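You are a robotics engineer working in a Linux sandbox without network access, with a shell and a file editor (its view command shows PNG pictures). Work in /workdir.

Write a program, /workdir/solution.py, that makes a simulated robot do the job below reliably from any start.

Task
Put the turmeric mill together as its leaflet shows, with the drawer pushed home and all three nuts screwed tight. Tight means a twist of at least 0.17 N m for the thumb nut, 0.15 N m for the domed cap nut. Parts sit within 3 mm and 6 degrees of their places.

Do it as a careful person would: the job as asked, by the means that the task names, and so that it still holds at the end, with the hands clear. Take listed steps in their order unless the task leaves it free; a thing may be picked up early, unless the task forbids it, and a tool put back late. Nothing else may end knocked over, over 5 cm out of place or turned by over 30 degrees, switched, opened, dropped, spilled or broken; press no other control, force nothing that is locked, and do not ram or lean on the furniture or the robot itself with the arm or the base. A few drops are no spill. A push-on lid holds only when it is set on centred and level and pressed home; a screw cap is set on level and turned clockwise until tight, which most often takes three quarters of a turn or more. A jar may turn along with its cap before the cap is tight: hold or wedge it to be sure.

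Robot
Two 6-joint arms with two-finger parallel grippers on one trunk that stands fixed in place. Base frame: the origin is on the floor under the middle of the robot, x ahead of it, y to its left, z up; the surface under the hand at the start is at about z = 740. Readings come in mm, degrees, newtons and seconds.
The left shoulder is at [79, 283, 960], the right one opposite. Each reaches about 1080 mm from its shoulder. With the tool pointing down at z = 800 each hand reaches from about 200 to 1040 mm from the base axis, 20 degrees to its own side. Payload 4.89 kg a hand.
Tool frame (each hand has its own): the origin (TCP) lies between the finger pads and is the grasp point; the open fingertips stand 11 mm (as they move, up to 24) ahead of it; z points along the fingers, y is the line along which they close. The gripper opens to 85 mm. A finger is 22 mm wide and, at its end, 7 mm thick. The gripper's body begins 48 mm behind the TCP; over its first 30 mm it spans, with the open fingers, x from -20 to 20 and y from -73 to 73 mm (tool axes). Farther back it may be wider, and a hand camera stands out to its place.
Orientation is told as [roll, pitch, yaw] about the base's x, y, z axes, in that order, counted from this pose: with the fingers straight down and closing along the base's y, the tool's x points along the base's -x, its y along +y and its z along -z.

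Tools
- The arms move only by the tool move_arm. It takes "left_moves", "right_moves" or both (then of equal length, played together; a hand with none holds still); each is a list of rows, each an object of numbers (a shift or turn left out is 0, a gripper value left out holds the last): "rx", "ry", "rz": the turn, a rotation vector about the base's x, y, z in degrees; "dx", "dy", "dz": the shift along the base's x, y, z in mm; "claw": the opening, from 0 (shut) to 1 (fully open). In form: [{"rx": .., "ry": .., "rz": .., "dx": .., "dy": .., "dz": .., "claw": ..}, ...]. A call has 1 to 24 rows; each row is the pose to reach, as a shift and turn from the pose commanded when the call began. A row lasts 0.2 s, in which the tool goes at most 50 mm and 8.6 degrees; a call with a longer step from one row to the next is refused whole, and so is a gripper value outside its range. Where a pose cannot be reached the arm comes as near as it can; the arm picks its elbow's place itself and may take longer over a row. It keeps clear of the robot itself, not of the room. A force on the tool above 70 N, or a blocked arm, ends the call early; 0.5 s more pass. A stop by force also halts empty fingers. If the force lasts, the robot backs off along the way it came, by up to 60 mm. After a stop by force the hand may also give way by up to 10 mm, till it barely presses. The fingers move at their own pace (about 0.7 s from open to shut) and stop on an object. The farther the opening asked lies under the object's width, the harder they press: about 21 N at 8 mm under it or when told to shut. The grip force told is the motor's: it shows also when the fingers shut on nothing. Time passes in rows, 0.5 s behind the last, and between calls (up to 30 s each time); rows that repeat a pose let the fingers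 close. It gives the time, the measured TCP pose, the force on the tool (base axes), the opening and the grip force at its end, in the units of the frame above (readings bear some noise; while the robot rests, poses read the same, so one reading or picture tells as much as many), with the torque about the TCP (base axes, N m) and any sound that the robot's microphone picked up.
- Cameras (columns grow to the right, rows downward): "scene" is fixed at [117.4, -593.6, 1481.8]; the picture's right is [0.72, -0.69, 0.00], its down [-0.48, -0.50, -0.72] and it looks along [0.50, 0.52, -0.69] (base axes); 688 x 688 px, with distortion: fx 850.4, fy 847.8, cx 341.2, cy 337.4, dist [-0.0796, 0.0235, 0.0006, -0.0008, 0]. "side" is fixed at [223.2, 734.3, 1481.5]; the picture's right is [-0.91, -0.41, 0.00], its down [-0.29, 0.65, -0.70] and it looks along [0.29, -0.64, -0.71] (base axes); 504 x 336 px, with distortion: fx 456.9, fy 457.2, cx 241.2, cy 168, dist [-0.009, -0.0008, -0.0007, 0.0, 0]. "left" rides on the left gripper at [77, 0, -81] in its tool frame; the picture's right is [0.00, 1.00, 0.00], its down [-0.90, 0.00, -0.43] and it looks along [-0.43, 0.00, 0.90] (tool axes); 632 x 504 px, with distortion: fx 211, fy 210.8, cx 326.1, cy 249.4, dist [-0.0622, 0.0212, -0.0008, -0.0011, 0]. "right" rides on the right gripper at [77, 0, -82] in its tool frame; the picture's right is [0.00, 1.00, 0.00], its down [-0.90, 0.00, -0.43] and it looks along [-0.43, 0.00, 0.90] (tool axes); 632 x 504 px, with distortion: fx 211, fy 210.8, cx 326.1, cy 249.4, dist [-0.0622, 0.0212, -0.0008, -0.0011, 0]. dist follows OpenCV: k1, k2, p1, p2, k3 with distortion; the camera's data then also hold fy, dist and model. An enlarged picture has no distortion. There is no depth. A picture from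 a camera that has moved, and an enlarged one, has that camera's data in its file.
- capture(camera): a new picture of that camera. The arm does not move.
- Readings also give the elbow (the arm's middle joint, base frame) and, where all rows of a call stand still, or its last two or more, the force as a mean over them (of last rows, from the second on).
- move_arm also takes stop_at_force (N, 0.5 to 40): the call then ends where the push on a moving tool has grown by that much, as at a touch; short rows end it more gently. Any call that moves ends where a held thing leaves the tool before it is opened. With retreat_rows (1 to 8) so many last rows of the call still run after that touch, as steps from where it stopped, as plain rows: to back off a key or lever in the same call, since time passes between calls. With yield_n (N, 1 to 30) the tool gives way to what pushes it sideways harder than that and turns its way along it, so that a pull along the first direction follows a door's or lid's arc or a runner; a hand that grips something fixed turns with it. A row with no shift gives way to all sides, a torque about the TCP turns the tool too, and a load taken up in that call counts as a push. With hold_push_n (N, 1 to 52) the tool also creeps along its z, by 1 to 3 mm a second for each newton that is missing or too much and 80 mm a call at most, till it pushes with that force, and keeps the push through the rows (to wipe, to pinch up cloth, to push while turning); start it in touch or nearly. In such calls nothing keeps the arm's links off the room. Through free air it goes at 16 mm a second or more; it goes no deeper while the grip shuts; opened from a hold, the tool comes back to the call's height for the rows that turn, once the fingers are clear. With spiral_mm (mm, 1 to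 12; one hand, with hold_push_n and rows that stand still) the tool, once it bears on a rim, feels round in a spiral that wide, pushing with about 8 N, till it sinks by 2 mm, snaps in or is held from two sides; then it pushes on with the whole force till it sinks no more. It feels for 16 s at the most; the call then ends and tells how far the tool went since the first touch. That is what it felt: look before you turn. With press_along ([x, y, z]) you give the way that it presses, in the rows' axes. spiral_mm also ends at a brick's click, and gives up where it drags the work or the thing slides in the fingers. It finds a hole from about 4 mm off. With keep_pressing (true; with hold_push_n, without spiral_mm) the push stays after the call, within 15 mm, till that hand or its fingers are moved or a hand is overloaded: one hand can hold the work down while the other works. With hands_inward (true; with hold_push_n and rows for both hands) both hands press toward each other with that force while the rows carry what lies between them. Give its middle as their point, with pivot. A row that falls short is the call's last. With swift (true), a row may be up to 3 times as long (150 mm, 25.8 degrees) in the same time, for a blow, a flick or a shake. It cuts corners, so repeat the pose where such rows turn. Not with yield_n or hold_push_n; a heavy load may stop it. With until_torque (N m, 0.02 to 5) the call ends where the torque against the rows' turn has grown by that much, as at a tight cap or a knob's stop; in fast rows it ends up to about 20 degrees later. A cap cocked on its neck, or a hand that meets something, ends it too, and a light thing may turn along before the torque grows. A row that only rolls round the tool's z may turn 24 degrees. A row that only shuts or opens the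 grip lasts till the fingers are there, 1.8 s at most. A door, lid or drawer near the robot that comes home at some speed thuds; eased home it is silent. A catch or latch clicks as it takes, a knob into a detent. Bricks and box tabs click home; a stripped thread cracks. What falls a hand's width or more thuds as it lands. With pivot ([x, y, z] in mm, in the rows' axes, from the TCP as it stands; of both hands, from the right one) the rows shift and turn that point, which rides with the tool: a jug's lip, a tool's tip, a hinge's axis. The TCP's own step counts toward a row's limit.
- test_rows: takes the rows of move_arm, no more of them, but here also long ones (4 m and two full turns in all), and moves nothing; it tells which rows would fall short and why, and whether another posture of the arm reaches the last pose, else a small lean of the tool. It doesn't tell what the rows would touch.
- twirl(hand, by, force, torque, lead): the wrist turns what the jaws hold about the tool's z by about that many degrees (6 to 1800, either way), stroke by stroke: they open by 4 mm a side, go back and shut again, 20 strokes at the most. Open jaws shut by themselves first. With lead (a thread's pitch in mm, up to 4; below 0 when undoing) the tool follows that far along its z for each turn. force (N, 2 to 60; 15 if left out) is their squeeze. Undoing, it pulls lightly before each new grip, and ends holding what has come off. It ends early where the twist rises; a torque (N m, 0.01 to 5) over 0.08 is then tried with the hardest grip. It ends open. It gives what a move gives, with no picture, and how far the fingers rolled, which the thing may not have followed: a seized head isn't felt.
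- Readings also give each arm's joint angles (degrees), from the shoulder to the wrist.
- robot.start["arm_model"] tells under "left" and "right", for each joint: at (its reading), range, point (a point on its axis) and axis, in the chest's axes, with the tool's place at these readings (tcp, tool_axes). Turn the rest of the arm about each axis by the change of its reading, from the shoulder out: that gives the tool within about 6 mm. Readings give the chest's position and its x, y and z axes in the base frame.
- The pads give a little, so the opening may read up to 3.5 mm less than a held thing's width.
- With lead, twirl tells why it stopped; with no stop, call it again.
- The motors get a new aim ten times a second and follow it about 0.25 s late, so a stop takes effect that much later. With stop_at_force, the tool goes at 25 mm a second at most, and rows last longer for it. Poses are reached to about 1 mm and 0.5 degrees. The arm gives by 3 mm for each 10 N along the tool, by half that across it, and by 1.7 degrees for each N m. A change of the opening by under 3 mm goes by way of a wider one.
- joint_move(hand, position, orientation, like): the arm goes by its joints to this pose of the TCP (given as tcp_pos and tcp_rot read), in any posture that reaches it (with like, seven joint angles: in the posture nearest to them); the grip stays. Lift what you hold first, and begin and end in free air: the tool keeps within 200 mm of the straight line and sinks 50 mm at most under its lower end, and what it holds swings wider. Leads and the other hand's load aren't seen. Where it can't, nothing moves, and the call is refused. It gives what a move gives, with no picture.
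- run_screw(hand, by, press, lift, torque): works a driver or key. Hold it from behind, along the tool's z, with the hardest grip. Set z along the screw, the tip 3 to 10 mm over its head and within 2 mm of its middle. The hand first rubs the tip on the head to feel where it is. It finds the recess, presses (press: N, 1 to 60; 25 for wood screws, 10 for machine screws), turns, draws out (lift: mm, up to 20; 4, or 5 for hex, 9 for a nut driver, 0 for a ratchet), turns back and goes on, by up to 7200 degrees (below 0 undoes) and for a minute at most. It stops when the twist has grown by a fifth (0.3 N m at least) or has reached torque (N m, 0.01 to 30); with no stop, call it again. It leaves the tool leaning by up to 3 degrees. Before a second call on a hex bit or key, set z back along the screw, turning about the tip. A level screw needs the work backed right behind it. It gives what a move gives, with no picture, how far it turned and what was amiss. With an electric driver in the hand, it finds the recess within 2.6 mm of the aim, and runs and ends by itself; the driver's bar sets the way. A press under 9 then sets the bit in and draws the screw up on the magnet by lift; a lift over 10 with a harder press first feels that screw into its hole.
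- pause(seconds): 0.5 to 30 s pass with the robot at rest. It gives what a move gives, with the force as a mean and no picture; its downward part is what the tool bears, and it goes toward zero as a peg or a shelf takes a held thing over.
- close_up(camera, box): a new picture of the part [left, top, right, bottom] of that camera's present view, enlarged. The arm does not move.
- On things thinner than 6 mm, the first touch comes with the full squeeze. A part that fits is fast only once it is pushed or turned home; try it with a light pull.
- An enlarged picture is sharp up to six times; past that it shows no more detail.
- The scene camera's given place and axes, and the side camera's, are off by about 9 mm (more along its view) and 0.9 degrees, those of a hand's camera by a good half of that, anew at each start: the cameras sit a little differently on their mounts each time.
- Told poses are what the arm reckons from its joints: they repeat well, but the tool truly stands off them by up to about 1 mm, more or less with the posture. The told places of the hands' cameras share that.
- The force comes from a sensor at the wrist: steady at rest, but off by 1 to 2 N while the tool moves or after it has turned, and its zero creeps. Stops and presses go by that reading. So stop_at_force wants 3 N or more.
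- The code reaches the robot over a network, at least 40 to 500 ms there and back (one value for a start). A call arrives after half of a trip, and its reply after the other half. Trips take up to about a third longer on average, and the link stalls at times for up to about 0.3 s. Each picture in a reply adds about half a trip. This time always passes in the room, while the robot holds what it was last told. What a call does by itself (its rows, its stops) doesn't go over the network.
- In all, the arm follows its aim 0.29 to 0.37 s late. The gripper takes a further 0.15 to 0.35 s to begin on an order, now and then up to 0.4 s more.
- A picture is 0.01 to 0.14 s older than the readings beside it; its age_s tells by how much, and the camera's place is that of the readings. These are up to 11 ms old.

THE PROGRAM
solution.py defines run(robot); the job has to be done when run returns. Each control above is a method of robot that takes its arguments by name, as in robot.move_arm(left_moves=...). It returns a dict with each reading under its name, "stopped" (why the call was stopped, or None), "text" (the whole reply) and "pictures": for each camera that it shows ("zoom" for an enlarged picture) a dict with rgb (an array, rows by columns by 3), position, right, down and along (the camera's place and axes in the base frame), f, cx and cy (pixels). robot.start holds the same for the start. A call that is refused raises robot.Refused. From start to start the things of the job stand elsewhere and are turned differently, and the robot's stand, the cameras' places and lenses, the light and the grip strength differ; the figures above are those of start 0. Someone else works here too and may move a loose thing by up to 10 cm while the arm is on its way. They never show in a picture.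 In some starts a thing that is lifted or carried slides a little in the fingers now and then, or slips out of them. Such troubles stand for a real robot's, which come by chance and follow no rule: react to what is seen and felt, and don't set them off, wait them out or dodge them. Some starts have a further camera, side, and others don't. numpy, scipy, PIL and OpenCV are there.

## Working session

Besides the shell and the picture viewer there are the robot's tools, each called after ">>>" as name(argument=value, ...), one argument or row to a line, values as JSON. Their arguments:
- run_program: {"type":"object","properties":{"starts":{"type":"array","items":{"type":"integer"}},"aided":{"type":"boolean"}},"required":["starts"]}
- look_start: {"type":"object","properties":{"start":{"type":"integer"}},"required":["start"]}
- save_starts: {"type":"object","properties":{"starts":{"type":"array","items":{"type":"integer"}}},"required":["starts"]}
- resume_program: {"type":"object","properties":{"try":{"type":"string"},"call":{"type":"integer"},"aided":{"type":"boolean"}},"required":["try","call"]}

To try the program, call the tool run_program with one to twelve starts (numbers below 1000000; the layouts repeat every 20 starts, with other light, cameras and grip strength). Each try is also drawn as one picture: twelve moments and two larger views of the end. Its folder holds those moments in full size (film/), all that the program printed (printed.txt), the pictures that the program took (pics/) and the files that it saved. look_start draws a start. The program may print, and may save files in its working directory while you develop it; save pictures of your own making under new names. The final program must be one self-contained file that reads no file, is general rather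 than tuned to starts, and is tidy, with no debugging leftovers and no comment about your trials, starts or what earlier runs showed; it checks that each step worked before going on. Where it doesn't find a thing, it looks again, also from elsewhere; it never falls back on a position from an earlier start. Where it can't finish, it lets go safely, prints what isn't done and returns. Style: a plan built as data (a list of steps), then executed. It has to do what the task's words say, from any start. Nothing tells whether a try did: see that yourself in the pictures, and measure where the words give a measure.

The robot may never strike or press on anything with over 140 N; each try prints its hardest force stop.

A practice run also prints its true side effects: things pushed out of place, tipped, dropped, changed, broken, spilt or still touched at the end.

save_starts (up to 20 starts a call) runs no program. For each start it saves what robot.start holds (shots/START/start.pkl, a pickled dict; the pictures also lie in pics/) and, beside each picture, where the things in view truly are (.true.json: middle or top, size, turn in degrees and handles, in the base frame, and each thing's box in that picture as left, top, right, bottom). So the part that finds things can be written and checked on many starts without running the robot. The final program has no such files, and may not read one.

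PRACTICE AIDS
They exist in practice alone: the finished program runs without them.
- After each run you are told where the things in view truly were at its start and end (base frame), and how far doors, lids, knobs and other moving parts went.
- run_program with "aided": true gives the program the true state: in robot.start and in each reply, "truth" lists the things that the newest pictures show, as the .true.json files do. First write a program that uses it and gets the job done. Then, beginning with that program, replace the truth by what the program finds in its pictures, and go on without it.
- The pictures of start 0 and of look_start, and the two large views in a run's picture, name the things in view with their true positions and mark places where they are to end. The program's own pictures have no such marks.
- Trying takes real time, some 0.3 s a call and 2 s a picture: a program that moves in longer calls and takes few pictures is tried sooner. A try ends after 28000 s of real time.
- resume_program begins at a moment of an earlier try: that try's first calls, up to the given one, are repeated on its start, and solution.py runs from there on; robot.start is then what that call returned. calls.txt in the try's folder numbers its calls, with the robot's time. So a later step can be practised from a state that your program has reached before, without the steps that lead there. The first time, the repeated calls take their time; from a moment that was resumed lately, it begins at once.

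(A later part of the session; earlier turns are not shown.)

```bash
cd /workdir/my/src; cat 40_arm.py 50_bench.py
```

```text
# ---------------------------------------------------------------- the arms

FAST, GENTLE, CAREFUL = 45.0, 5.0, 2.0    # mm to a row
ARM_SPAN = 817.0
WRIST_TWIST = 166.0
MOST_ROWS = 24


@dataclass(frozen=True)
class Pose:
    """A pose of a hand. Its camera trails the heading yaw; a positive pitch points the fingers that way."""
    place: np.ndarray
    yaw: float
    pitch: float = 0.0

    @cached_property
    def turn(self):
        return Rotation.from_euler('xyz', [0, -self.pitch, self.yaw], degrees=True)

    @cached_property
    def tool(self):
        return self.turn.as_matrix() * [-1, 1, -1]

    def shifted(self, shift):
        return replace(self, place=self.place + shift)

    def at(self, z):
        return replace(self, place=at_height(self.place, z))

    def toward(self, goal, share):
        return Pose(self.place + (goal.place - self.place) * share, self.yaw + (goal.yaw - self.yaw) * share,
                    self.pitch + (goal.pitch - self.pitch) * share)

    def angle_to(self, goal):
        return float(np.hypot(goal.yaw - self.yaw, goal.pitch - self.pitch))

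    def steps_to(self, goal, step):
        count = int(max(np.linalg.norm(goal.place - self.place) / step, self.angle_to(goal) / 7.8)) + 1
        return [self.toward(goal, (k + 1) / count) for k in range(count)]


@dataclass
class Hold:
    """A part in the fingers: its foot from the TCP, in axes that turn with the hand, and its yaw from the hand's."""
    part: Part
    offset: np.ndarray
    turn: float

    @classmethod
    def of(cls, part, pose):
        return cls(part, (part.place - pose.place) @ spin(pose.yaw), part.yaw - pose.yaw)

    def part_at(self, pose):
        return Part(self.part.shape, pose.place + spin(pose.yaw) @ self.offset, pose.yaw + self.turn)

    def pose_for(self, place, yaw):
        """The hand's pose that gives the part this place and yaw."""
        return Pose(place - spin(yaw - self.turn) @ self.offset, yaw - self.turn, self.part.shape.grip.pitch)


class Arm:
    """One arm with its gripper and camera. Keeps track of the pose that it was last told to take."""

    def __init__(self, robot, name, readings):
        self.robot, self.name, self.readings = robot, name, readings
        self.side = 1 if name == 'left' else -1
        self.shoulder = np.array(readings['chest position']) + robot.start['arm_model'][name]['point'][0]
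        self.mount, self.table = np.zeros(6), TABLE
        self.hold, self.opening, self.parked, self.busy = None, FULL_OPEN, False, False
        self.lens = robot.start['pictures'][name]
        self.aim, self.turn = None, None
        self.adopt_pose()

    def read(self, what):
        return np.array(self.readings[f'{self.name}_{what}'], float)

    def call(self, control, **arguments):
        try:
            reply = getattr(self.robot, control)(**arguments)
        except self.robot.Refused as refusal:
            raise Trouble(f'the robot refused {control}: {refusal}') from refusal
        self.readings.update(reply)
        return reply

    def measured_turn(self):
        return Rotation.from_euler('xyz', self.read('tcp_rot'), degrees=True)

    def measured(self):
        """The pose that the arm reads, with the yaw counted through whole turns as the wrist stands."""
        _, pitch, yaw = self.read('tcp_rot')
        joints = self.read('joint angles')
        rough = self.side * (joints[-1] - joints[0])
        return Pose(self.read('tcp_pos'), rough + wrap(yaw - rough), -pitch)

    def adopt_pose(self):
        self.aim, self.turn = self.measured(), self.measured_turn()

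    def posture(self, pose):
        """How much stretch the arm has left in this pose, its bearing, and how far its wrist is twisted."""
        wrist = pose.place - 242 * pose.tool[:, 2] - self.shoulder
        azimuth = bearing(wrist) + self.side * np.degrees(np.arcsin(134 / max(np.hypot(*wrist[:2]), 135)))
        across = heading(azimuth + 90)
        outward = np.cross(pose.tool[:, 2], across)
        outward /= np.linalg.norm(outward)
        span = np.linalg.norm(wrist - 100 * outward + self.side * 134 * across)
        twist = bearing(-pose.tool[:, 0] @ np.column_stack([outward, np.cross(outward, pose.tool[:, 2])]))
        return ARM_SPAN - span, azimuth, twist

    def reaches(self, pose):
        stretch, _, twist = self.posture(pose)
        return 8 < stretch < 560 and abs(twist) < WRIST_TWIST and self.side * pose.place[1] > -240

    def unwound(self, pose):
        """The same pose, with the yaw counted as the wrist has to take it."""
        _, azimuth, twist = self.posture(pose)
        return replace(pose, yaw=azimuth + twist + wrap(pose.yaw - azimuth - twist))

    def within_reach(self, pose):
        inward = heading(bearing(self.shoulder - pose.place))
        while self.posture(pose)[0] < 5 and gap(pose.place, self.shoulder) > 400:
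            pose = pose.shifted(3 * inward)
        return pose

    def body(self, pose, opening=None):
        """Points on the hand in this pose, and under what it holds."""
        points = moved(hand_points(round(self.opening if opening is None else opening)), pose.tool, pose.place)
        if self.hold is None:
            return points
        return np.vstack([points, self.hold.part_at(pose).world(self.hold.part.shape.solid * [1, 1, 0])])

    def rows(self, poses, opening=None):
        grip = {} if opening is None else {'claw': opening / FULL_OPEN}
        steps = [np.r_[pose.place - self.aim.place, (pose.turn * self.turn.inv()).as_rotvec(degrees=True)]
                 for pose in poses]
        return [dict(zip(('dx', 'dy', 'dz', 'rx', 'ry', 'rz'), map(float, step)), **grip) for step in steps]

    def arrive(self, pose, free):
        """Notes the new aim. In free air the readings wear away what the bookkeeping has got wrong."""
        share = 0.3 if free else 0.0
        error = (self.measured_turn() * pose.turn.inv()).as_rotvec()
        miss = self.read('tcp_pos') - pose.place
        if np.linalg.norm(miss) > 12 or np.degrees(np.linalg.norm(error)) > 5:
            self.adopt_pose()
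            raise Trouble(f'the {self.name} arm fell short')
        self.aim, self.turn = pose.shifted(share * miss), Rotation.from_rotvec(share * error) * pose.turn

    def halted(self, goal):
        """Notes where a stop has left the aim, which is on the way to the goal unless the hand gave way."""
        now = self.measured()
        way = (goal.place - self.aim.place) / (np.linalg.norm(goal.place - self.aim.place) + 1e-9)
        on_way = self.aim.place + way * ((now.place - self.aim.place) @ way)
        if np.linalg.norm(now.place - on_way) < 1.2 and self.aim.angle_to(goal) < 0.7:
            self.aim = replace(self.aim, place=on_way)
        else:
            self.adopt_pose()

    def check_hold(self):
        if self.hold and self.read('width') < self.hold.part.shape.grip.width - 7:
            part, lost = self.hold.part, self.hold.part_at(self.measured())
            part.place, part.yaw, self.hold = at_height(lost.place, self.table), lost.yaw, None
            raise Dropped(f'the {part.shape.name} has slipped out of the fingers')

    def move(self, *goals, step=FAST, opening=None, feel=None):
        """Goes through the goals in straight lines. With feel it stops at that force, and tells whether it did."""
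        poses = [self.aim]
        for goal in goals:
            poses += poses[-1].steps_to(goal, step) + [goal] * (step == FAST)
        poses = [self.within_reach(pose) for pose in poses[1:]]
        guard = {} if feel is None else {'stop_at_force': feel}
        self.parked = False
        self.opening = self.opening if opening is None else opening
        for first in range(0, len(poses), MOST_ROWS):
            batch = poses[first:first + MOST_ROWS]
            stopped = self.call('move_arm', **{f'{self.name}_moves': self.rows(batch, opening)}, **guard)['stopped']
            if stopped:
                self.halted(batch[-1])
            else:
                self.arrive(batch[-1], free=step == FAST and first + MOST_ROWS >= len(poses))
            self.check_hold()
            if stopped and feel is None:
                raise Trouble(f'the {self.name} arm was stopped: {stopped}')
            if stopped:
                return True
        return False

    def open(self, opening):
        self.hold, self.opening = None, opening
        self.call('move_arm', **{f'{self.name}_moves': [{'claw': opening / FULL_OPEN}]})

    def shut(self):
        self.call('move_arm', **{f'{self.name}_moves': [{'claw': 0.0}]})
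        self.opening = float(self.read('width'))
        return self.opening

    def roll(self, yaw, opening, step=23.5, torque=None):
        """Sets the fingers, then turns the upright hand to this yaw. Tells whether the torque stopped it."""
        angle = yaw - self.aim.yaw
        count = int(abs(angle) / step) + 1
        rows = [{'claw': opening / FULL_OPEN}] + [{'rz': float(angle * k / count)} for k in range(1, count + 1)]
        guard = {} if torque is None else {'until_torque': torque}
        stopped = self.call('move_arm', **{f'{self.name}_moves': rows}, **guard)['stopped']
        self.hold, self.opening = None, float(self.read('width'))
        if stopped:
            self.adopt_pose()
            if torque is None or 'torque' not in stopped:
                raise Trouble(f'the {self.name} hand was stopped: {stopped}')
        else:
            self.aim, self.turn = replace(self.aim, yaw=yaw), Rotation.from_euler('z', angle, degrees=True) * self.turn
        return bool(stopped)

    def view(self, window):
        picture = self.call('close_up', camera=self.name, box=[int(edge) for edge in window])['pictures']['zoom']
        return View(picture, self.read('tcp_pos'), float(self.read('width')), self.mount)

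    def look_at(self, points):
        """A picture, enlarged so far that it just holds these points."""
        pose = self.measured()
        seen = (points - pose.place - pose.tool @ (CAMERA_PLACE + self.mount[:3])) @ pose.tool @ CAMERA_AXES
        size = np.array(self.lens['rgb'].shape[1::-1])
        pixels = seen[:, :2] / np.maximum(seen[:, 2:], 5) * self.lens['f'] + [self.lens['cx'], self.lens['cy']]
        low, high = np.clip(pixels.min(0) - 8, 0, size), np.clip(pixels.max(0) + 8, 0, size)
        span = size * np.clip(((high - low) / size).max(), 0.2, 0.9)
        corner = np.clip((low + high - span) / 2, 0, size - span)
        return self.view([*corner, *(corner + span)])


def move_both(goals, opening=None):
    """Moves several arms at once through free air, each straight to its goal."""
    count = max(len(arm.aim.steps_to(goal, FAST)) for arm, goal in goals.items())
    starts = {arm: arm.aim for arm in goals}
    for first in range(0, count + 1, MOST_ROWS):
        shares = np.minimum(np.arange(first + 1, min(first + MOST_ROWS, count + 1) + 1) / count, 1)
        paths = {arm: [starts[arm].toward(goal, share) for share in shares] for arm, goal in goals.items()}
        rows = {f'{arm.name}_moves': arm.rows(path, opening) for arm, path in paths.items()}
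        stopped = next(iter(goals)).call('move_arm', **rows)['stopped']
        for arm, path in paths.items():
            arm.parked, arm.opening = False, arm.opening if opening is None else opening
            arm.adopt_pose() if stopped else arm.arrive(path[-1], free=shares[-1] == 1)
        if stopped:
            raise Trouble(f'the arms were stopped: {stopped}')


# ---------------------------------------------------------------- finding, fetching and setting down

HIGH = TABLE + 300
SURVEY_WINDOW = (168, 30, 484, 282)
FINGER_WINDOW = (186, 230, 466, 454)
SURVEY_STOPS = (477, 637, 797)
LOOK_HEIGHT = 75.0
LEAST_ROOM, GOOD_ROOM = 4.5, 13.0
IMPOSSIBLE = -np.inf


def clearance(points, obstacles):
    """The least distance, up to 30, from the points to the columns under the obstacle points."""
    near = ((obstacles[:, :2] > points[:, :2].min(0) - 30) & (obstacles[:, :2] < points[:, :2].max(0) + 30)).all(1)
    obstacles = obstacles[near & (obstacles[:, 2] > points[:, 2].min() - 30)].astype(np.float32)
    if not len(obstacles):
        return 30.0
    points = points[points[:, 2] < obstacles[:, 2].max() + 30].astype(np.float32)
    x, y, z = (points[:, i, None] - obstacles[:, i] for i in range(3))
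    return float(np.sqrt(min((x * x + y * y + np.maximum(z, 0) ** 2).min(), 900.0)))


def any_use(arm, hold):
    return 0.0


@dataclass
class Grasp:
    merit: float
    room: float
    arm: Arm
    part: Part
    turn: float

    def pose(self):
        grip = self.part.shape.grip
        return self.arm.unwound(Pose(self.part.point(*grip.spot), self.part.yaw + self.turn, grip.pitch))


class Bench:
    """What is known of the table and the parts on it, and the ways to move among them.

    A `use` is a function that tells how well an arm, with a given hold on a part, could do what comes next.
    """

    def __init__(self, robot):
        readings = dict(robot.start)
        self.arms = [Arm(robot, name, readings) for name in ('left', 'right')]
        self.box, self.parts = None, [Part(shape) for shape in LOOSE_PARTS]
        self.views, self.clutter, self.keep_free = [], np.zeros((0, 3)), np.zeros((0, 3))

    def other(self, arm):
        return next(other for other in self.arms if other is not arm)

    def loose(self, shape=None):
        return [part for part in self.parts if not part.fitted and shape in (None, part.shape)]

    def standing(self, *skip):
        """The box and the parts whose places are known, but for these and any in a hand."""
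        skip += tuple(arm.hold.part for arm in self.arms if arm.hold)
        return [part for part in [self.box] + self.parts if part and part.place is not None and part not in skip]

    def obstacles(self, arm, *skip):
        other = self.other(arm)
        points = [self.clutter] + [part.world(part.shape.solid) for part in self.standing(*skip)]
        return np.vstack(points + [other.body(other.aim)] * other.busy)

    # Moving about

    def safe_height(self, arm, poses, opening):
        """The lowest height of the TCP at which the hand and its load pass over everything in these poses."""
        def cells(points):
            return tuple(np.clip(np.round((points[:, :2] + [0, 1000]) / 5).astype(int), 0, 399).T)

        tops, obstacles = np.full((400, 400), TABLE, np.float32), self.obstacles(arm)
        np.maximum.at(tops, cells(obstacles), obstacles[:, 2])
        tops = cv2.dilate(tops, cv2.getStructuringElement(cv2.MORPH_ELLIPSE, (9, 9)))
        bodies = [(pose, arm.body(pose, width)) for pose in poses for width in {arm.opening, opening}]
        return max(pose.place[2] + (tops[cells(body)] - body[:, 2]).max() + 16 for pose, body in bodies)

    def travel(self, arm, goal, opening=None, alone=True):
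        """Takes the hand up, across and down to a pose in free air."""
        other = self.other(arm)
        if alone and not (other.parked or other.busy):
            self.park(other)
        goal = arm.unwound(goal)
        z = self.safe_height(arm, [arm.aim] + arm.aim.steps_to(goal, 20), opening)
        corners = [arm.aim.at(z)] * bool(z > arm.aim.place[2]) + [goal.at(z)] * bool(z > goal.place[2])
        if opening is not None and z > arm.aim.place[2]:
            arm.move(corners.pop(0))
        arm.move(*corners, goal, opening=opening)

    def park(self, arm):
        self.travel(arm, Pose(np.array([450, 470 * arm.side, HIGH]), 0), alone=False)
        arm.parked = True

    # Looking

    def survey(self):
        """Pictures of the whole table, taken by both hands from high up."""
        self.views = []
        for x in SURVEY_STOPS:
            move_both({arm: Pose(np.array([x, 210 * arm.side, HIGH]), 0) for arm in self.arms}, FULL_OPEN)
            self.views += [arm.view(SURVEY_WINDOW) for arm in self.arms]
        move_both({arm: Pose(np.array([450, 470 * arm.side, HIGH]), 0) for arm in self.arms})
        for arm in self.arms:
            arm.parked = True

    def more_views(self, near=None):
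        """New pictures from high up, one at a time, beginning over the given point."""
        spots = [(x, y) for y in (0, -210, 210, -420, 420) for x in (400, 560, 720)]
        if near is not None:
            spots = [near[:2] - [20, 0]] + sorted(spots, key=lambda spot: gap(spot, near))
        for yaw in (0, 90):
            for spot in spots:
                poses = {arm: Pose(at_height(np.array(spot) + 77 * heading(yaw * arm.side)[:2], HIGH), yaw * arm.side)
                         for arm in self.arms if not arm.busy}
                poses = {arm: arm.within_reach(pose) for arm, pose in poses.items() if arm.side * spot[1] > -220}
                if poses:
                    arm = max(poses, key=lambda arm: arm.side * spot[1] + 150 * (not arm.parked))
                    self.travel(arm, poses[arm], FULL_OPEN)
                    yield arm, arm.view(SURVEY_WINDOW)

    def search(self, part):
        """Looks about till the part is found, beginning where it was last."""
        near, part.place = part.place, None
        for arm, view in self.more_views(near):
            found = find_part([view], part.shape, self.standing(), arm.table)
            if found:
                part.place, part.yaw = found.place, found.yaw
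                return
        raise Trouble(f'the {part.shape.name} is nowhere to be seen')

    def find_box(self):
        self.survey()
        boxes = [box for box in map(find_box, self.views) if box]
        extra = (find_box(view) for _, view in self.more_views())
        self.box = max(boxes, key=lambda box: box.score) if boxes else next(filter(None, extra), None)
        if self.box is None:
            raise Trouble('the box is nowhere to be seen')
        self.box.place[2] = TABLE

    def calibrate_cameras(self):
        """Finds how each camera really sits on its hand, and the table's height as that arm reckons it."""
        for arm in self.arms:
            views, boxes = [], []
            for yaw in (40, -60):
                self.travel(arm, Pose(self.box.place + 190 * UP, yaw * arm.side), FULL_OPEN)
                views.append(arm.view((166, 72, 486, 327)))
                boxes.append(find_box(views[-1], self.box.place, 130))
                if boxes[-1] is None:
                    self.find_box()
                    raise Trouble('the box was not where it had been')
                self.box.place[:2] = boxes[-1].place[:2]
            self.park(arm)
            fingers = arm.view(FINGER_WINDOW)
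            arm.mount[:], box = calibrate(views, boxes, fingers)
            if min(support(view, box.world(BOX.edges), view.unhidden())[0] for view in views) < 0.75:
                arm.mount[:] = 0
                raise Trouble(f'the pictures of the {arm.name} camera do not agree')
            self.box, arm.table = box, box.place[2]
            self.views += views

    def find_front(self):
        """Looks at the box's faces till it finds the one with the label, over the drawer's opening."""
        faces = [Part(BOX, self.box.place, self.box.yaw + turn) for turn in (0, 90, 180, 270)]
        for face in sorted(faces, key=lambda face: -abs(heading(face.yaw)[1] - 0.1)):
            eye = face.point(0, -150, 200)
            poses = [(arm, arm.unwound(Pose(eye + 77 * heading(face.yaw + turn), face.yaw + turn)))
                     for arm in self.arms for turn in (0, 45, 90, 135, 180)]
            arm, pose = min(((arm, pose) for arm, pose in poses if arm.reaches(pose)),
                            key=lambda option: abs(option[1].yaw) - option[0].side * eye[1])
            self.travel(arm, pose, FULL_OPEN)
            view = arm.look_at(face.world(slab(-80, 80, -80, 0, BOX_TOP, 40)))
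            self.views.append(view)
            if label_contrast(view, face) > 0.2:
                self.box.yaw = wrap(face.yaw)
                return
        raise Trouble('no face of the box shows a label')

    def find_parts(self):
        for part in self.loose():
            found = find_part(self.views, part.shape, self.standing(part), self.box.place[2])
            if found:
                part.place, part.yaw = found.place, found.yaw
        self.clutter = map_clutter(self.views, self.standing())
        for part in self.loose():
            if part.place is None:
                self.search(part)
                self.clutter = self.clutter[np.hypot(*(self.clutter - part.place).T[:2]) > part.shape.radius + 40]

    def track_box(self, arm, view, hiding=()):
        """Measures the box anew, and with it what is fitted. Tells whether it was still about where it had been."""
        fitted = [part for part in self.parts if part.fitted]
        guess = Part(BOX, at_height(self.box.place, arm.table), self.box.yaw)
        box = measure(view, guess, view.unhidden(fitted + list(hiding)), 5.0)
        stayed = box.score > 0.3
        if not stayed:
            box = find_box(view, guess.place, 130)
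            if box is None:
                return False
            box.place[2], box.yaw = arm.table, guess.yaw + wrap(box.yaw - guess.yaw, 90)
        for part in fitted:
            part.place, part.yaw = box.world(self.box.local(part.place))[0], part.yaw + box.yaw - self.box.yaw
        self.box = box
        return stayed

    def look_at_box(self, arm, yaw):
        for height in (215, 300, 300):
            self.travel(arm, arm.within_reach(Pose(self.box.place + height * UP, yaw)))
            hiding = [arm.hold.part_at(arm.aim)] if arm.hold else []
            if self.track_box(arm, arm.look_at(self.box.world(frame(-1, 1, -1, 1, 0) * 0.4 * height + BOX_TOP * UP)),
                              hiding):
                return
        raise Trouble('the box is not where it had been')

    # Fetching

    def best_grasp(self, part, use):
        """The arm and the turn of the hand that suit the part, its neighbours and its use best, or None."""
        grip, options = part.shape.grip, []
        for arm in [arm for arm in self.arms if not arm.busy]:
            obstacles = self.obstacles(arm, part)
            for turn in grip.turns:
                grasp = Grasp(0.0, 0.0, arm, part, turn)
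                pose = grasp.pose()
                above = pose.shifted(LOOK_HEIGHT * UP)
                grasp.merit = use(arm, Hold.of(part, pose)) if arm.reaches(pose) and arm.reaches(above) else IMPOSSIBLE
                if grasp.merit > IMPOSSIBLE:
                    grasp.room = clearance(moved(hand_points(grip.opening), pose.tool, pose.place), obstacles)
                    grasp.merit += (min(grasp.room, GOOD_ROOM) - 20 * (grasp.room < LEAST_ROOM)
                                    + min(arm.posture(above)[0], 100) / 40 + min(arm.side * part.place[1], 0) / 100
                                    - abs(pose.yaw - arm.aim.yaw) / 120 - 0.5 * arm.parked)
                    options.append(grasp)
        return max(options, key=lambda grasp: grasp.merit, default=None)

    def pick(self, grasp):
        """Looks at the part from close by and takes it. Tells whether it is in the hand."""
        arm, part, grip = grasp.arm, grasp.part, grasp.part.shape.grip
        part.place[2] = arm.table
        self.travel(arm, grasp.pose().shifted(LOOK_HEIGHT * UP), grip.opening)
        view = arm.look_at(part.world(np.vstack([part.shape.solid, part.shape.surround])))
        seen = measure(view, part, view.unhidden(), 8.0)
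        if seen.score < part.shape.match:
            self.search(part)
            return False
        stayed = gap(seen.place, part.place) < 6
        part.place, part.yaw = seen.place, seen.yaw
        if not stayed:
            return False
        pose = grasp.pose()
        above = pose.at(arm.aim.place[2])
        arm.move(above)
        if not arm.move(pose, step=GENTLE, feel=5):
            pose = replace(pose, place=arm.read('tcp_pos'))
            if abs(arm.shut() - grip.width) < 2.5:
                arm.hold = Hold.of(part, pose)
                arm.hold.offset[1] = -(spin(arm.hold.turn) @ grip.spot)[1]
                return True
            arm.open(grip.opening)
        arm.move(above)
        return False

    def fetch(self, parts, use):
        """Takes one of these parts so that it can be used, first moving it or a neighbour if need be."""
        for _ in range(7):
            for part in parts:
                if part.place is None:
                    self.search(part)
            grasps = [grasp for grasp in (self.best_grasp(part, use) for part in parts) if grasp]
            grasp = max(grasps, key=lambda grasp: grasp.merit, default=None)
            if grasp is None or grasp.room < LEAST_ROOM:
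                if self.make_room(grasp.part if grasp else parts[0], use):
                    continue
            if grasp is None:
                raise Trouble(f'the {parts[0].shape.name} is out of reach')
            if self.pick(grasp):
                return grasp.arm
        raise Trouble(f'the {parts[0].shape.name} could not be taken')

    def make_room(self, part, use):
        """Moves the part, or else a neighbour that hems it in, to a free spot. Tells whether anything was moved."""
        solid = part.world(part.shape.solid * [1, 1, 0])
        neighbours = [other for other in self.standing(part, self.box) if not other.fitted
                      and gap(other.place, part.place) < other.shape.radius + part.shape.radius + 50]
        for other in [part] + sorted(neighbours, key=lambda other: clearance(solid, other.world(other.shape.solid))):
            grasp = self.best_grasp(other, any_use)
            if grasp and grasp.room >= LEAST_ROOM:
                if self.pick(grasp):
                    self.set_down(grasp.arm, use if other is part else any_use, away_from=part.place)
                return True
        return False

    def free_pose(self, arm, use, away_from):
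        """The nearest pose in which the held part stands free on the table and can be taken again for its use."""
        hold, shape = arm.hold, arm.hold.part.shape
        obstacles, here = self.obstacles(arm), hold.part_at(arm.aim)
        taken = cKDTree(np.vstack([obstacles, self.keep_free])[:, :2])
        spots = [np.array([x, self.box.place[1] + y, arm.table]) for x in range(330, 800, 20) for y in range(-340, 341, 20)]
        spots = [spot for spot in spots if away_from is None or gap(spot, away_from) > shape.radius + 50]
        for margin in (35, 18):
            for spot in sorted(spots, key=lambda spot: gap(spot, here.place) + 0.3 * gap(spot, self.box.place)):
                for turn in (0, 45, -45, 90, -90, 180) if taken.query(spot[:2])[0] > margin else ():
                    part, pose = Part(shape, spot, here.yaw + turn), arm.unwound(hold.pose_for(spot, here.yaw + turn))
                    if (taken.query(part.world(shape.solid)[:, :2])[0].min() > margin
                            and arm.reaches(pose) and arm.reaches(pose.shifted(LOOK_HEIGHT * UP))
                            and clearance(moved(hand_points(shape.grip.opening), pose.tool, pose.place), obstacles) > 10):
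                        grasp = self.best_grasp(part, use)
                        if grasp and grasp.room > 10:
                            return pose
        raise Trouble(f'there is no free spot for the {shape.name}')

    def set_down(self, arm, use=any_use, away_from=None):
        pose = self.free_pose(arm, use, away_from)
        self.travel(arm, pose.shifted(25 * UP))
        arm.move(pose.shifted(-3 * UP), step=CAREFUL, feel=4)
        part = self.let_go(arm)
        part.place[2] = arm.table
        arm.move(arm.aim.shifted(LOOK_HEIGHT * UP))

    @staticmethod
    def let_go(arm):
        part, now = arm.hold.part, arm.hold.part_at(replace(arm.aim, place=arm.read('tcp_pos')))
        part.place, part.yaw = now.place, now.yaw
        arm.open(part.shape.grip.opening)
        return part
```

```bash
cd /workdir/my/src; cat 60_job.py 70_plan.py; cat ../build.py
```

```text
# ---------------------------------------------------------------- putting the mill together

@dataclass(frozen=True)
class Seat:
    """Where a part goes, in the box's frame."""
    shape: Shape
    height: float          # of its foot, when it has gone in
    entry: float           # the height that its foot has to clear on the way there
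    force: float = 5.0
    spot: tuple = (0.0, 0.0)
    yaws: tuple = tuple(range(0, 360, 15))
    twists: tuple = (0.0,)    # small turns to try if it doesn't go in


@dataclass(frozen=True)
class Thread:
    """How a nut is run down."""
    seat: Seat
    height: float          # of its foot, when it is tight
    torque: float          # the least that counts as tight, N m
    stroke: float          # the turn that there is room for


DRAWER_FLOOR, DRAWER_LIFT = 12.0, 17.0
DRAWER_START, DRAWER_IN, DRAWER_HOME = -136.0, -62.0, -31.0
KNOB_REACH = 56.0 + 11.0      # from the drawer's middle to the TCP of shut fingers on its knob
CRANK_KNOB = (76.5, 0.0, 27.0)
NUT_OPENING = 33.0
SEATED_TORQUE, GOAL_TORQUE = 0.08, 0.22
SEARCH_OFFSETS = [np.zeros(3)] + [radius * heading(angle) for radius, count in ((1.0, 6), (2.0, 8), (3.2, 10))
                                  for angle in np.arange(count) * 360 / count]


class Job(Bench):
    """The steps of the leaflet."""

    def __init__(self, robot):
        super().__init__(robot)
        self.seated = {}

    def sight(self, arm):
        """Measures the box and the held part from over the box."""
        pose = replace(arm.aim, place=arm.read('tcp_pos'))
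        held = arm.hold.part_at(pose)
        view = arm.look_at(np.vstack([self.box.world(BOX.edges)[:, :3], held.world(held.shape.solid)]))
        seen = measure(view, held, view.unhidden(), 4.0)
        if seen.score < 0.6 * held.shape.match or gap(seen.place, held.place) > 2.5:
            raise Trouble(f'the {held.shape.name} has slid in the fingers')
        hold = Hold.of(seen, pose)
        arm.hold.offset, arm.hold.turn = hold.offset, hold.turn
        if not self.track_box(arm, view, [held]):
            self.look_at_box(arm, arm.aim.yaw)

    def seat_pose(self, arm, hold, seat):
        """The hand's pose, nearest to its present yaw, with the part in its seat; None if there is none in reach."""
        place = self.box.point(*seat.spot, seat.height)
        poses = [arm.unwound(hold.pose_for(place, self.box.yaw + yaw)) for yaw in seat.yaws]
        poses = [pose for pose in poses
                 if arm.reaches(pose) and arm.reaches(pose.shifted((seat.entry + 10 - seat.height) * UP))]
        return min(poses, key=lambda pose: abs(pose.yaw - arm.aim.yaw), default=None)

    def can_seat(self, seat):
        def use(arm, hold):
            pose = self.seat_pose(arm, hold, seat)
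            return IMPOSSIBLE if pose is None else min(arm.posture(pose)[0], 120) / 40
        return use

    def insert(self, arm, seat, yaw):
        """Lowers the held part into its seat, with the hand at about this yaw, and feels round if it lands high."""
        turn = yaw + arm.hold.turn - self.box.yaw

        def pose(height, offset=np.zeros(3), twist=0.0):
            return arm.unwound(arm.hold.pose_for(self.box.point(*seat.spot, height) + offset, self.box.yaw + turn + twist))

        self.travel(arm, pose(seat.entry + 10))
        self.sight(arm)
        self.travel(arm, pose(seat.entry + 10))
        if seat.entry > seat.height + 50:
            arm.move(pose(seat.entry - 10), step=CAREFUL, feel=seat.force) or arm.move(
                pose(seat.height + 20), step=GENTLE, feel=seat.force)
        tries = [(SEARCH_OFFSETS[0], twist) for twist in seat.twists]
        tries += [(offset, seat.twists[k % len(seat.twists)]) for k, offset in enumerate(SEARCH_OFFSETS[1:])]
        for number, (offset, twist) in enumerate(tries):
            if number:
                arm.move(arm.aim.shifted(3 * UP), pose(foot + 3, offset, twist), step=GENTLE)
            arm.move(pose(seat.height - 2.5, offset, twist), step=CAREFUL, feel=seat.force)
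            foot = arm.hold.part_at(arm.measured()).place[2] - arm.table
            if foot < seat.height + 2.5:
                arm.hold.part.fitted, self.seated[seat] = True, arm.hold.part
                return
        raise Trouble(f'the {seat.shape.name} did not go in')

    def check(self, arm, part, height):
        """Lifts the hand off a fitted part and makes sure that the part sits where it should."""
        arm.move(arm.aim.shifted(55 * UP))
        part.place[2] = arm.table + height
        view = arm.look_at(part.world(np.vstack([part.shape.solid, part.shape.surround])))
        seen = measure(view, part, view.unhidden(), 5.0)
        if seen.score < 0.6 * part.shape.match or gap(seen.place, part.place) > 2.5:
            raise Trouble(f'the {part.shape.name} does not sit right')
        return seen

    def fit(self, seat):
        if seat not in self.seated:
            arm = self.fetch(self.loose(seat.shape), self.can_seat(seat))
            self.insert(arm, seat, self.seat_pose(arm, arm.hold, seat).yaw)
            self.check(arm, self.let_go(arm), seat.height)

    # The drawer

    def drawer_path(self, turn):
        """Points that the drawer and the hand pass on their way in, with the hand turned so from the drawer."""
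        points = []
        for y in np.linspace(DRAWER_START, DRAWER_IN, 8):
            drawer = Part(DRAWER, self.box.point(0, y, DRAWER_LIFT), self.box.yaw)
            pose = Pose(drawer.point(*DRAWER.grip.spot), drawer.yaw + turn)
            points += [moved(hand_points(FULL_OPEN), pose.tool, pose.place),
                       drawer.world(DRAWER.solid * [1, 1, 0] - DRAWER_LIFT * UP)]
        return np.vstack(points)

    def clear_way(self):
        """Moves aside what lies before the drawer's opening."""
        path = np.vstack([self.drawer_path(turn) for turn in DRAWER.grip.turns])
        self.keep_free = path[path[:, 2] < TABLE + 60]
        for part in self.loose():
            if part.shape is not DRAWER and clearance(path, part.world(part.shape.solid)) < 8:
                self.set_down(self.fetch([part], any_use))

    def insert_drawer(self):
        def pose(hold, y, z):
            return hold.pose_for(self.box.point(0, y, z), self.box.yaw)

        def use(arm, hold):
            if all(arm.reaches(pose(hold, y, z)) for y, z in ((0, 120), (DRAWER_START, 120), (DRAWER_START, 0))):
                return min(rooms[round(-hold.turn) % 360], GOOD_ROOM)
            return IMPOSSIBLE

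        self.clear_way()
        rooms = {turn: clearance(self.drawer_path(turn), self.clutter) for turn in DRAWER.grip.turns}
        arm = self.fetch(self.loose(DRAWER), use)
        self.travel(arm, pose(arm.hold, 0, 120))
        self.sight(arm)
        self.travel(arm, pose(arm.hold, DRAWER_START, 70))
        if arm.move(arm.unwound(pose(arm.hold, DRAWER_START, DRAWER_LIFT)), step=GENTLE, feel=5):
            raise Trouble('something lies before the box')
        start = arm.aim
        if arm.move(arm.unwound(pose(arm.hold, DRAWER_IN, DRAWER_LIFT)), step=4, feel=5):
            arm.move(start, step=GENTLE)
            raise Trouble('the drawer caught on the box')
        arm.move(arm.unwound(pose(arm.hold, DRAWER_IN, DRAWER_FLOOR - 1)), step=1.5, feel=3)
        self.let_go(arm).fitted, self.keep_free = True, np.zeros((0, 3))
        arm.move(arm.aim.shifted(LOOK_HEIGHT * UP))

    def push_drawer(self):
        """Pushes on the knob with shut fingers, and checks by where they stopped that the drawer is home."""
        def pose(y, z, turn):
            return Pose(self.box.point(0, y - KNOB_REACH, z), self.box.yaw + turn)

        drawer = next(part for part in self.parts if part.shape is DRAWER)
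        options = [(arm, turn) for arm in self.arms for turn in DRAWER.grip.turns
                   if arm.reaches(pose(DRAWER_IN - 15, 110, turn))]
        arm, turn = min(options, key=lambda option: (option[0].parked, abs(wrap(
            self.box.yaw + option[1] - option[0].aim.yaw))))
        self.travel(arm, pose(DRAWER_IN - 15, 110, turn), 0)
        start = arm.unwound(pose(DRAWER_IN - 15, 48, turn))
        if arm.move(start, step=GENTLE, feel=5):
            raise Trouble('something lies before the drawer')
        arm.move(arm.unwound(pose(DRAWER_HOME + 4, 48, turn)), step=3, feel=6)
        stop = arm.read('tcp_pos')
        arm.move(start)
        self.look_at_box(arm, arm.aim.yaw)
        depth = self.box.local(stop)[1] + KNOB_REACH
        drawer.place = self.box.point(0, min(depth, DRAWER_HOME), DRAWER_FLOOR)
        if depth < DRAWER_HOME - 2.5:
            raise Trouble(f'the drawer stands {DRAWER_HOME - depth:.0f} mm out')

    # The nuts

    def stroke(self, arm, thread):
        """The hand's pose on a tight nut at the start of a stroke, and how far it can turn from there."""
        place = self.box.point(*thread.seat.spot, thread.height + thread.seat.shape.grip.spot[2] - 1)
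        inward = bearing(self.box.place - place) if any(thread.seat.spot) else arm.posture(Pose(place, 0))[1]
        pose = arm.unwound(Pose(place, inward))
        twist = arm.posture(pose)[2]
        before, after = (min(thread.stroke / 2, WRIST_TWIST - 1 - way * twist) for way in (1, -1))
        return replace(pose, yaw=pose.yaw + before), before + after

    def can_screw(self, thread):
        def use(arm, hold):
            pose, stroke = self.stroke(arm, thread)
            return stroke / 10 if stroke > 45 and arm.reaches(pose.shifted(30 * UP)) else IMPOSSIBLE
        return use

    def take_nut(self, thread):
        """Brings a hand to the nut on its thread, fetching the nut if it isn't there yet."""
        use = self.can_screw(thread)
        if thread.seat not in self.seated:
            arm = self.fetch(self.loose(thread.seat.shape), use)
            self.insert(arm, thread.seat, self.stroke(arm, thread)[0].yaw)
            nut = arm.hold.part
            nut.place = arm.hold.part_at(arm.aim).place
            return arm, nut
        arm = max((arm for arm in self.arms if not arm.busy), key=lambda arm: use(arm, None) - arm.parked)
        nut, pose = self.seated[thread.seat], self.stroke(arm, thread)[0]
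        if arm.parked:
            self.look_at_box(arm, pose.yaw)
        pose = replace(pose, place=at_height(nut.place, pose.place[2]))
        self.travel(arm, pose.shifted(50 * UP), NUT_OPENING)
        if arm.move(pose, step=GENTLE, feel=5):
            raise Trouble(f'the fingers did not get round the {nut.shape.name}')
        return arm, nut

    def tighten(self, thread):
        """Runs a nut down stroke by stroke, till the wrist feels the twist that counts as tight."""
        arm, nut = self.take_nut(thread)
        start, stroke = self.stroke(arm, thread)
        start = replace(start, place=at_height(nut.place, start.place[2]))

        def turn(torque, step):
            """One stroke with a new grip. Tells whether the twist reached this torque."""
            if arm.hold is None:
                arm.roll(start.yaw, NUT_OPENING)
                if np.linalg.norm(arm.aim.place - start.place) > 0.4:
                    arm.move(start, step=CAREFUL)
            reached = arm.roll(arm.aim.yaw - min(stroke, step * (MOST_ROWS - 1.5)), 0, step, torque)
            if abs(arm.opening - nut.shape.grip.width) > 2.5:
                raise Trouble(f'the {nut.shape.name} is not between the fingers')
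            return reached

        tight, slips = False, 0
        for _ in range(int(14 * 360 / stroke)):
            if turn(SEATED_TORQUE, 23.5):
                tight, slips = turn(thread.torque + 0.01, 3.0), slips + 1
            if tight or slips > 5:
                break
        if tight:
            turn(GOAL_TORQUE, 3.0) or turn(GOAL_TORQUE, 12.0)
        arm.open(NUT_OPENING)
        self.check(arm, nut, thread.height)
        if not tight:
            raise Trouble(f'the {nut.shape.name} did not come tight')

    # The crank

    def knob_pose(self, crank):
        """The pose in which a hand holds the crank's knob from the side."""
        pose = Pose(crank.point(*CRANK_KNOB), crank.yaw + 180, 60)
        return pose.shifted(-14 * pose.tool[:, 2])

    def fit_crank(self, seat, thread):
        """Sets the crank on the shaft. It would tip by itself, so the other hand holds its knob till the nut is on."""
        def toward_other(arm):
            return replace(seat, yaws=(-90 * arm.side - self.box.yaw,))

        def nut_use(arm):
            def use(picker, hold):
                own_side = arm.side * (hold.part.place[1] - self.box.place[1]) > -30
                return 0.0 if picker is arm and own_side else IMPOSSIBLE
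            return use

        def use(arm, hold):
            helper, crank = self.other(arm), Part(CRANK, self.box.point(0, 0, seat.height), -90 * arm.side)
            if abs(wrap(hold.turn)) > 90 or not helper.reaches(self.knob_pose(crank)) or arm not in arms:
                return IMPOSSIBLE
            return self.can_seat(toward_other(arm))(arm, hold) + self.can_screw(thread)(arm, hold)

        if seat not in self.seated:
            (crank,), (nut,), arms = self.loose(CRANK), self.loose(CAP_NUT), self.arms
            handy = [arm for arm in self.arms if self.best_grasp(nut, nut_use(arm))]
            arms = handy or self.arms
            if self.best_grasp(crank, use) is None and not handy:
                arms = self.arms[:1] if crank.place[1] > 0 else self.arms[1:]
            elif not handy:
                arms = [self.best_grasp(crank, use).arm]
            if not handy:
                self.set_down(self.fetch([nut], any_use), nut_use(arms[0]))
            arm = self.fetch([crank], use)
            self.insert(arm, toward_other(arm), self.seat_pose(arm, arm.hold, toward_other(arm)).yaw)
            self.seated[seat] = crank
            self.hand_over(arm)

    def hand_over(self, arm):
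        helper = self.other(arm)
        pose = helper.unwound(self.knob_pose(arm.hold.part_at(arm.measured())))
        arm.busy = True
        self.travel(helper, pose.shifted(-120 * pose.tool[:, 2]), 45)
        helper.move(pose.shifted(-50 * pose.tool[:, 2]))
        blocked = helper.move(pose, step=GENTLE, feel=6)
        arm.busy = False
        if blocked or abs(helper.shut() - 23.7) > 3:
            raise Trouble('the other hand did not get hold of the knob')
        helper.busy = True
        crank = self.let_go(arm)
        self.check(arm, crank, crank.place[2] - arm.table)

    def release_knob(self):
        for arm in self.arms:
            if arm.busy:
                arm.open(45)
                arm.move(arm.aim.shifted(-120 * arm.aim.tool[:, 2]))
                arm.busy = False
                self.park(arm)

    def point_crank(self, seat, thread):
        """Swings the crank to where the leaflet shows it, by turning the tight nut on clockwise."""
        self.release_knob()
        crank = self.seated[seat]
        for _ in range(5):
            miss = wrap(crank.yaw - self.box.yaw)
            if abs(miss) < 2:
                return
            arm, nut = self.take_nut(thread)
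            swing = min(miss if miss > -12 else miss + 360, self.stroke(arm, thread)[1])
            arm.roll(arm.aim.yaw - swing, 0, 8.0 if abs(swing) < 170 else 12.0)
            arm.open(NUT_OPENING)
            crank.yaw -= swing
            arm.move(arm.aim.shifted(40 * UP))
            self.travel(arm, Pose(arm.aim.place, crank.yaw + 180 if arm.reaches(
                Pose(arm.aim.place, crank.yaw + 180)) else crank.yaw + 140))
            view = arm.look_at(crank.world(disc(CRANK.radius, 20, step=30)))
            seen = find_part([view], CRANK, [], crank.place[2], crank.place, 5) or measure(view, crank, view.unhidden(), 8)
            crank.yaw = seen.yaw
        raise Trouble('the crank does not point the right way')

    # After trouble, and at the end

    def recover(self):
        """Puts down what a hand has in it and lifts the hands off the work, but for one that holds the knob."""
        for arm in self.arms:
            if arm.hold:
                arm.hold.part.fitted = False
                self.seated = {seat: part for seat, part in self.seated.items() if part.fitted}
                self.set_down(arm)
            elif not (arm.busy or arm.parked):
                arm.open(min(arm.opening + 10, FULL_OPEN))
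                arm.move(arm.aim.at(max(arm.aim.place[2], TABLE + 240)))

    def clear_hands(self):
        self.release_knob()
        for arm in self.arms:
            if not arm.parked:
                self.park(arm)


# ---------------------------------------------------------------- the plan

NEAR_STUD = Thread(Seat(THUMB_NUT, 88, 94, 4, (-56, -56)), 82, 0.17, 90)
FAR_STUD = Thread(Seat(THUMB_NUT, 88, 94, 4, (56, 56)), 82, 0.17, 90)
SHAFT_END = Thread(Seat(CAP_NUT, 179, 186, 4), 173, 0.15, 230)
SHAFT_HEX = Seat(CRANK, 163, 186, 3, twists=(0, 28, -14, 14))

PLAN = [
    ('find the box', Job.find_box),
    ('calibrate the cameras', Job.calibrate_cameras),
    ('find the front of the box', Job.find_front),
    ('find the parts', Job.find_parts),
    ('slide the drawer in', Job.insert_drawer),
    ('push the drawer home', Job.push_drawer),
    ('set the ring burr in', Job.fit, Seat(RING, 60, 78)),
    ('stand the burr shaft in it', Job.fit, Seat(SHAFT, 60, 90)),
    ('set the hopper on its studs', Job.fit, Seat(HOPPER, 78, 186, yaws=(45, 225), twists=(0, 0.8, -0.8))),
    ('screw the first thumb nut tight', Job.tighten, NEAR_STUD),
    ('screw the second thumb nut tight', Job.tighten, FAR_STUD),
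    ('put the lid on', Job.fit, Seat(LID, 123, 186)),
    ('put the collar on', Job.fit, Seat(COLLAR, 149, 186)),
    ('put the crank on', Job.fit_crank, SHAFT_HEX, SHAFT_END),
    ('screw the cap nut tight', Job.tighten, SHAFT_END),
    ('point the crank as the leaflet shows', Job.point_crank, SHAFT_HEX, SHAFT_END),
]
TRIES = 4


def attempt(job, name, action, *arguments):
    """Does one step, trying again after trouble. Tells whether it is done."""
    for _ in range(TRIES):
        try:
            action(job, *arguments)
            return True
        except Trouble as trouble:
            print(f'Could not {name}: {trouble}.')
            try:
                job.recover()
            except Trouble as more:
                print(f'While backing off: {more}.')
    return False


def run(robot):
    job = Job(robot)
    done = 0
    while done < len(PLAN) and attempt(job, *PLAN[done]):
        done += 1
    attempt(job, 'take the hands clear', Job.clear_hands)
    left = [name for name, *_ in PLAN[done:]]
    print(f'Not done: {"; ".join(left)}.' if left else 'The mill is put together.')
import glob,sys
s=''.join(open(f).read() for f in sorted(glob.glob('/workdir/my/src/*.py')))
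open('/workdir/my/sol.py','w').write(s)
if len(sys.argv)>1:
    tail=open('/workdir/my/debug_tail.py').read() if sys.argv[1]=='debug' else ''
    if len(sys.argv)>2: tail+=open(sys.argv[2]).read()
    open('/workdir/solution.py','w').write(s+tail)
print(s.count('\n'),'lines')
```

View /workdir/start0/pics/000_scene.png

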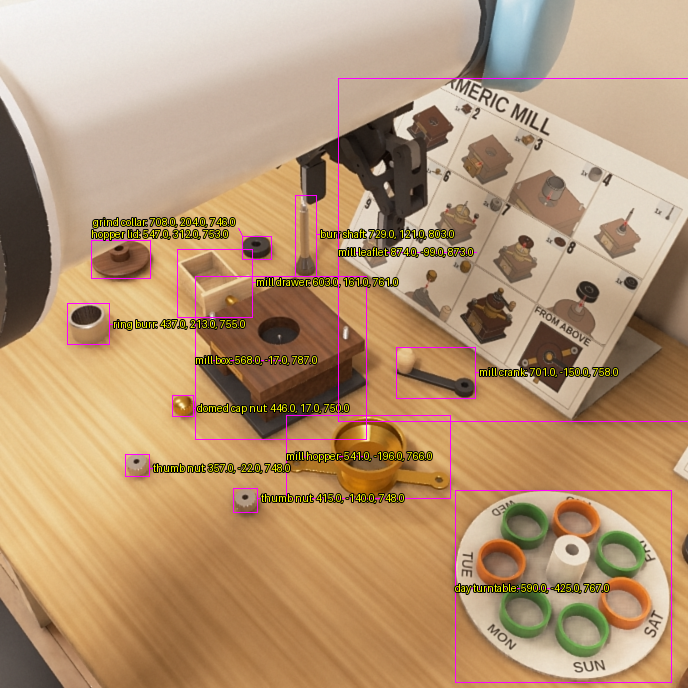

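```bash
cd /workdir/my; cat data.py lay.py mont.py; ls ../runs/013_start0 | head -20; tail -5 ../runs/013_start0/calls.txt | cut -c1-400; head -c 1500 truth.txt
```

```text
import pickle,numpy as np,cv2,time
from sol import *
import sol
np.set_printoptions(suppress=True,linewidth=200,precision=2)
cal=pickle.load(open('/workdir/my/cal3.pkl','rb'))
SH={'mill box':BOX,'mill drawer':DRAWER,'ring burr':RING,'burr shaft':SHAFT,'mill hopper':HOPPER,'thumb nut':THUMB_NUT,'hopper lid':LID,'grind collar':COLLAR,'mill crank':CRANK,'domed cap nut':CAP_NUT}
def tpart(t):
    sh=SH[t['name']]; p=at_height(t['centre'],t['foot_top_z'][0]); y=t['yaw']
    if sh is CRANK: p=p-38.5*heading(y)
    if sh is HOPPER: y+=45
    return Part(sh,p,y)
def load(s):
    L=pickle.load(open(f'/workdir/runs/014_start{s}/log.pkl','rb')); V={}; T={}
    for e in L:
        V[e[0]]=View(e[1],e[2],85,cal[s,e[0].split('_')[0]][:6].copy())
        for t in e[5]:
            if t['name'] in SH: T[t['name'],tuple(t['centre'])]=tpart(t)
    return V,list(T.values())
STARTS=(1,5,8,10,13,15,17,18)
def draw(v,samples,im=None,col=(0,255,0)):
    im=v.rgb[:,:,::-1].copy() if im is None else im
    for u in v.project(samples): cv2.circle(im,tuple(np.round(u*8).astype(int)),8,col,-1,cv2.LINE_AA,3)
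    return im
import pickle, json, numpy as np, cv2
def truth(s):
    th={}
    for c in ['scene','right','left','side']:
        for t in json.load(open(f'/workdir/shots/{s}/pics/000_{c}.true.json'))['things']:
            th[(t['name'],tuple(t['centre']))]=t
    return list(th.values())
if __name__=='__main__':
    ims=[]
    k=0.4
    for s in range(20):
        im=np.full((330,480,3),255,np.uint8)
        P=lambda x,y:(int((600-y)*k),int((1050-x)*k))
        for t in truth(s):
            if 'size' not in t: continue
            a=np.radians(t['yaw']);u=np.array([np.cos(a),np.sin(a)]);v=np.array([-u[1],u[0]]);c=np.array(t['centre'][:2]);w,h=t['size'][0]/2,t['size'][1]/2
            pts=np.array([P(*(c+u*i*w+v*j*h)) for i,j in [(1,1),(1,-1),(-1,-1),(-1,1)]])
            cv2.polylines(im,[pts],True,(0,0,0))
            if t['name'] in('mill box','mill drawer'): cv2.line(im,P(*c),P(*(c-v*h*1.3)),(0,0,255),2)
            if t['name'] in('mill hopper',): cv2.line(im,P(*(c+(u+v)*w)),P(*(c-(u+v)*w)),(0,160,255),2)
            cv2.putText(im,t['name'].split()[-1][:4],P(*c),0,0.35,(255,0,0))
        cv2.line(im,P(300,600),P(300,-600),(200,200,200));cv2.line(im,P(250,0),P(1000,0),(200,200,200))
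        cv2.putText(im,str(s),(5,25),0,0.9,(0,0,255),2); cv2.rectangle(im,(0,0),(479,329),(0,0,0))
        ims.append(im)
    cv2.imwrite('my/layouts.png',np.vstack([np.hstack(ims[i:i+4]) for i in range(0,20,4)]))
import cv2,numpy as np,sys
def mont(files,out,cols=3,w=632,h=504,rot=False):
    L=[]
    for f in files:
        im=cv2.imread(f) if isinstance(f,str) else f
        if rot: im=im[::-1,::-1]
        k=min(w/im.shape[1],h/im.shape[0]); im=cv2.resize(im,None,fx=k,fy=k,interpolation=cv2.INTER_AREA if k<1 else cv2.INTER_CUBIC)
        c=np.zeros((h,w,3),np.uint8); c[:im.shape[0],:im.shape[1]]=im[:h,:w]
        if isinstance(f,str): cv2.putText(c,f.split('/')[-1][:-4],(4,16),0,0.5,(255,0,0),1)
        L.append(c)
    while len(L)%cols: L.append(np.zeros_like(L[0]))
    cv2.imwrite(out,np.vstack([np.hstack(L[i:i+cols]) for i in range(0,len(L),cols)]),[cv2.IMWRITE_JPEG_QUALITY,92])
if __name__=='__main__':
    a=sys.argv[1:]; rot='-r' in a; a=[x for x in a if x!='-r']
    w=632
    if a[0].startswith('-w'): w=int(a[0][2:]); a=a[1:]
    mont(a[2:],a[0],int(a[1]),w=w,h=int(w*504/632),rot=rot)
c1.png
c2.png
c3.png
c4.png
c5.png
c6.png
calls.txt
end.png
film
film.png
level.png
log.pkl
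n1.png
n2.png
n3.png
n_on.png
pics
printed.txt
solution.py
351 700.5 s capture
352 702.2 s move_arm
353 703.7 s move_arm
354 705.5 s move_arm
355 705.9 s close_up
== 0 [652.9, 367.8, 1036.8] [535.2, -167.9, 1077.2] [-0.2, -0.2, 960.0] [ 117.4 -593.6 1481.8] 850.4 (688, 688, 3) 211.0 (504, 632, 3)
    burr shaft [729.0, 121.0, 803.0] [30.0, 28.0, 126.0] -95.0 0 [740.0, 866.0]
    compress cloth [773.0, 625.0, 749.0] None None None None
    day turntable [590.0, -425.0, 767.0] [212.0, 212.0, 54.0] -90.0 0 [740.0, 794.0]
    domed cap nut [446.0, 17.0, 750.0] [24.0, 23.0, 21.0] -54.0 0 [740.0, 761.0]
    grind collar [708.0, 204.0, 746.0] [40.0, 38.0, 13.0] -127.0 0 [740.0, 753.0]
    hopper lid [547.0, 312.0, 753.0] [82.0, 82.0, 26.0] 160.0 0 [740.0, 766.0]
    mill box [568.0, -17.0, 787.0] [150.0, 150.0, 94.0] -97.0 0 [740.0, 834.0]
    mill crank [701.0, -150.0, 758.0] [101.0, 24.0, 37.0] 114.0 0 [740.0, 777.0]
    mill drawer [603.0, 161.0, 761.0] [72.0, 112.0, 43.0] -9.0 0 [740.0, 783.0]
    mill hopper [541.0, -196.0, 766.0] [135.0, 135.0, 52.0] -96.0 0 [740.0, 792.0]
    mill leaflet [874.0, -99.0, 873.0] [420.0, 193.0, 265.0] -92.0 0 [740.0, 1005.0]
    ring burr [437.0, 213.0, 755.0] [48.0, 48.0, 30.0] 56.0 0 [740.0, 770.0]
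    thumb nut [357.0, -22.0, 748.0] [24.0, 23.0, 16.0] 46.0 0 [740.0, 756.0]
    thumb nut [415.0, -140.0, 748.0] [24.0, 23.0, 16.0] 44.0 0 [740.0, 756.0]
== 1 [641.0, 85.1, 1013.5] [635.9, -449.5, 1091.6] [-0.0, 0.1, 960.0] [ 239.5 -792.  1438.1] 617.4 (688, 688, 3) 211.0 (504, 632, 3)
    bearing ring [775.0, -615.0, 746.0] [56.0, 56.0, 12.0] -90.0 0 [740.0, 752.0]
    burr shaft [777.0, -25.0, 803.0] [30.0
```

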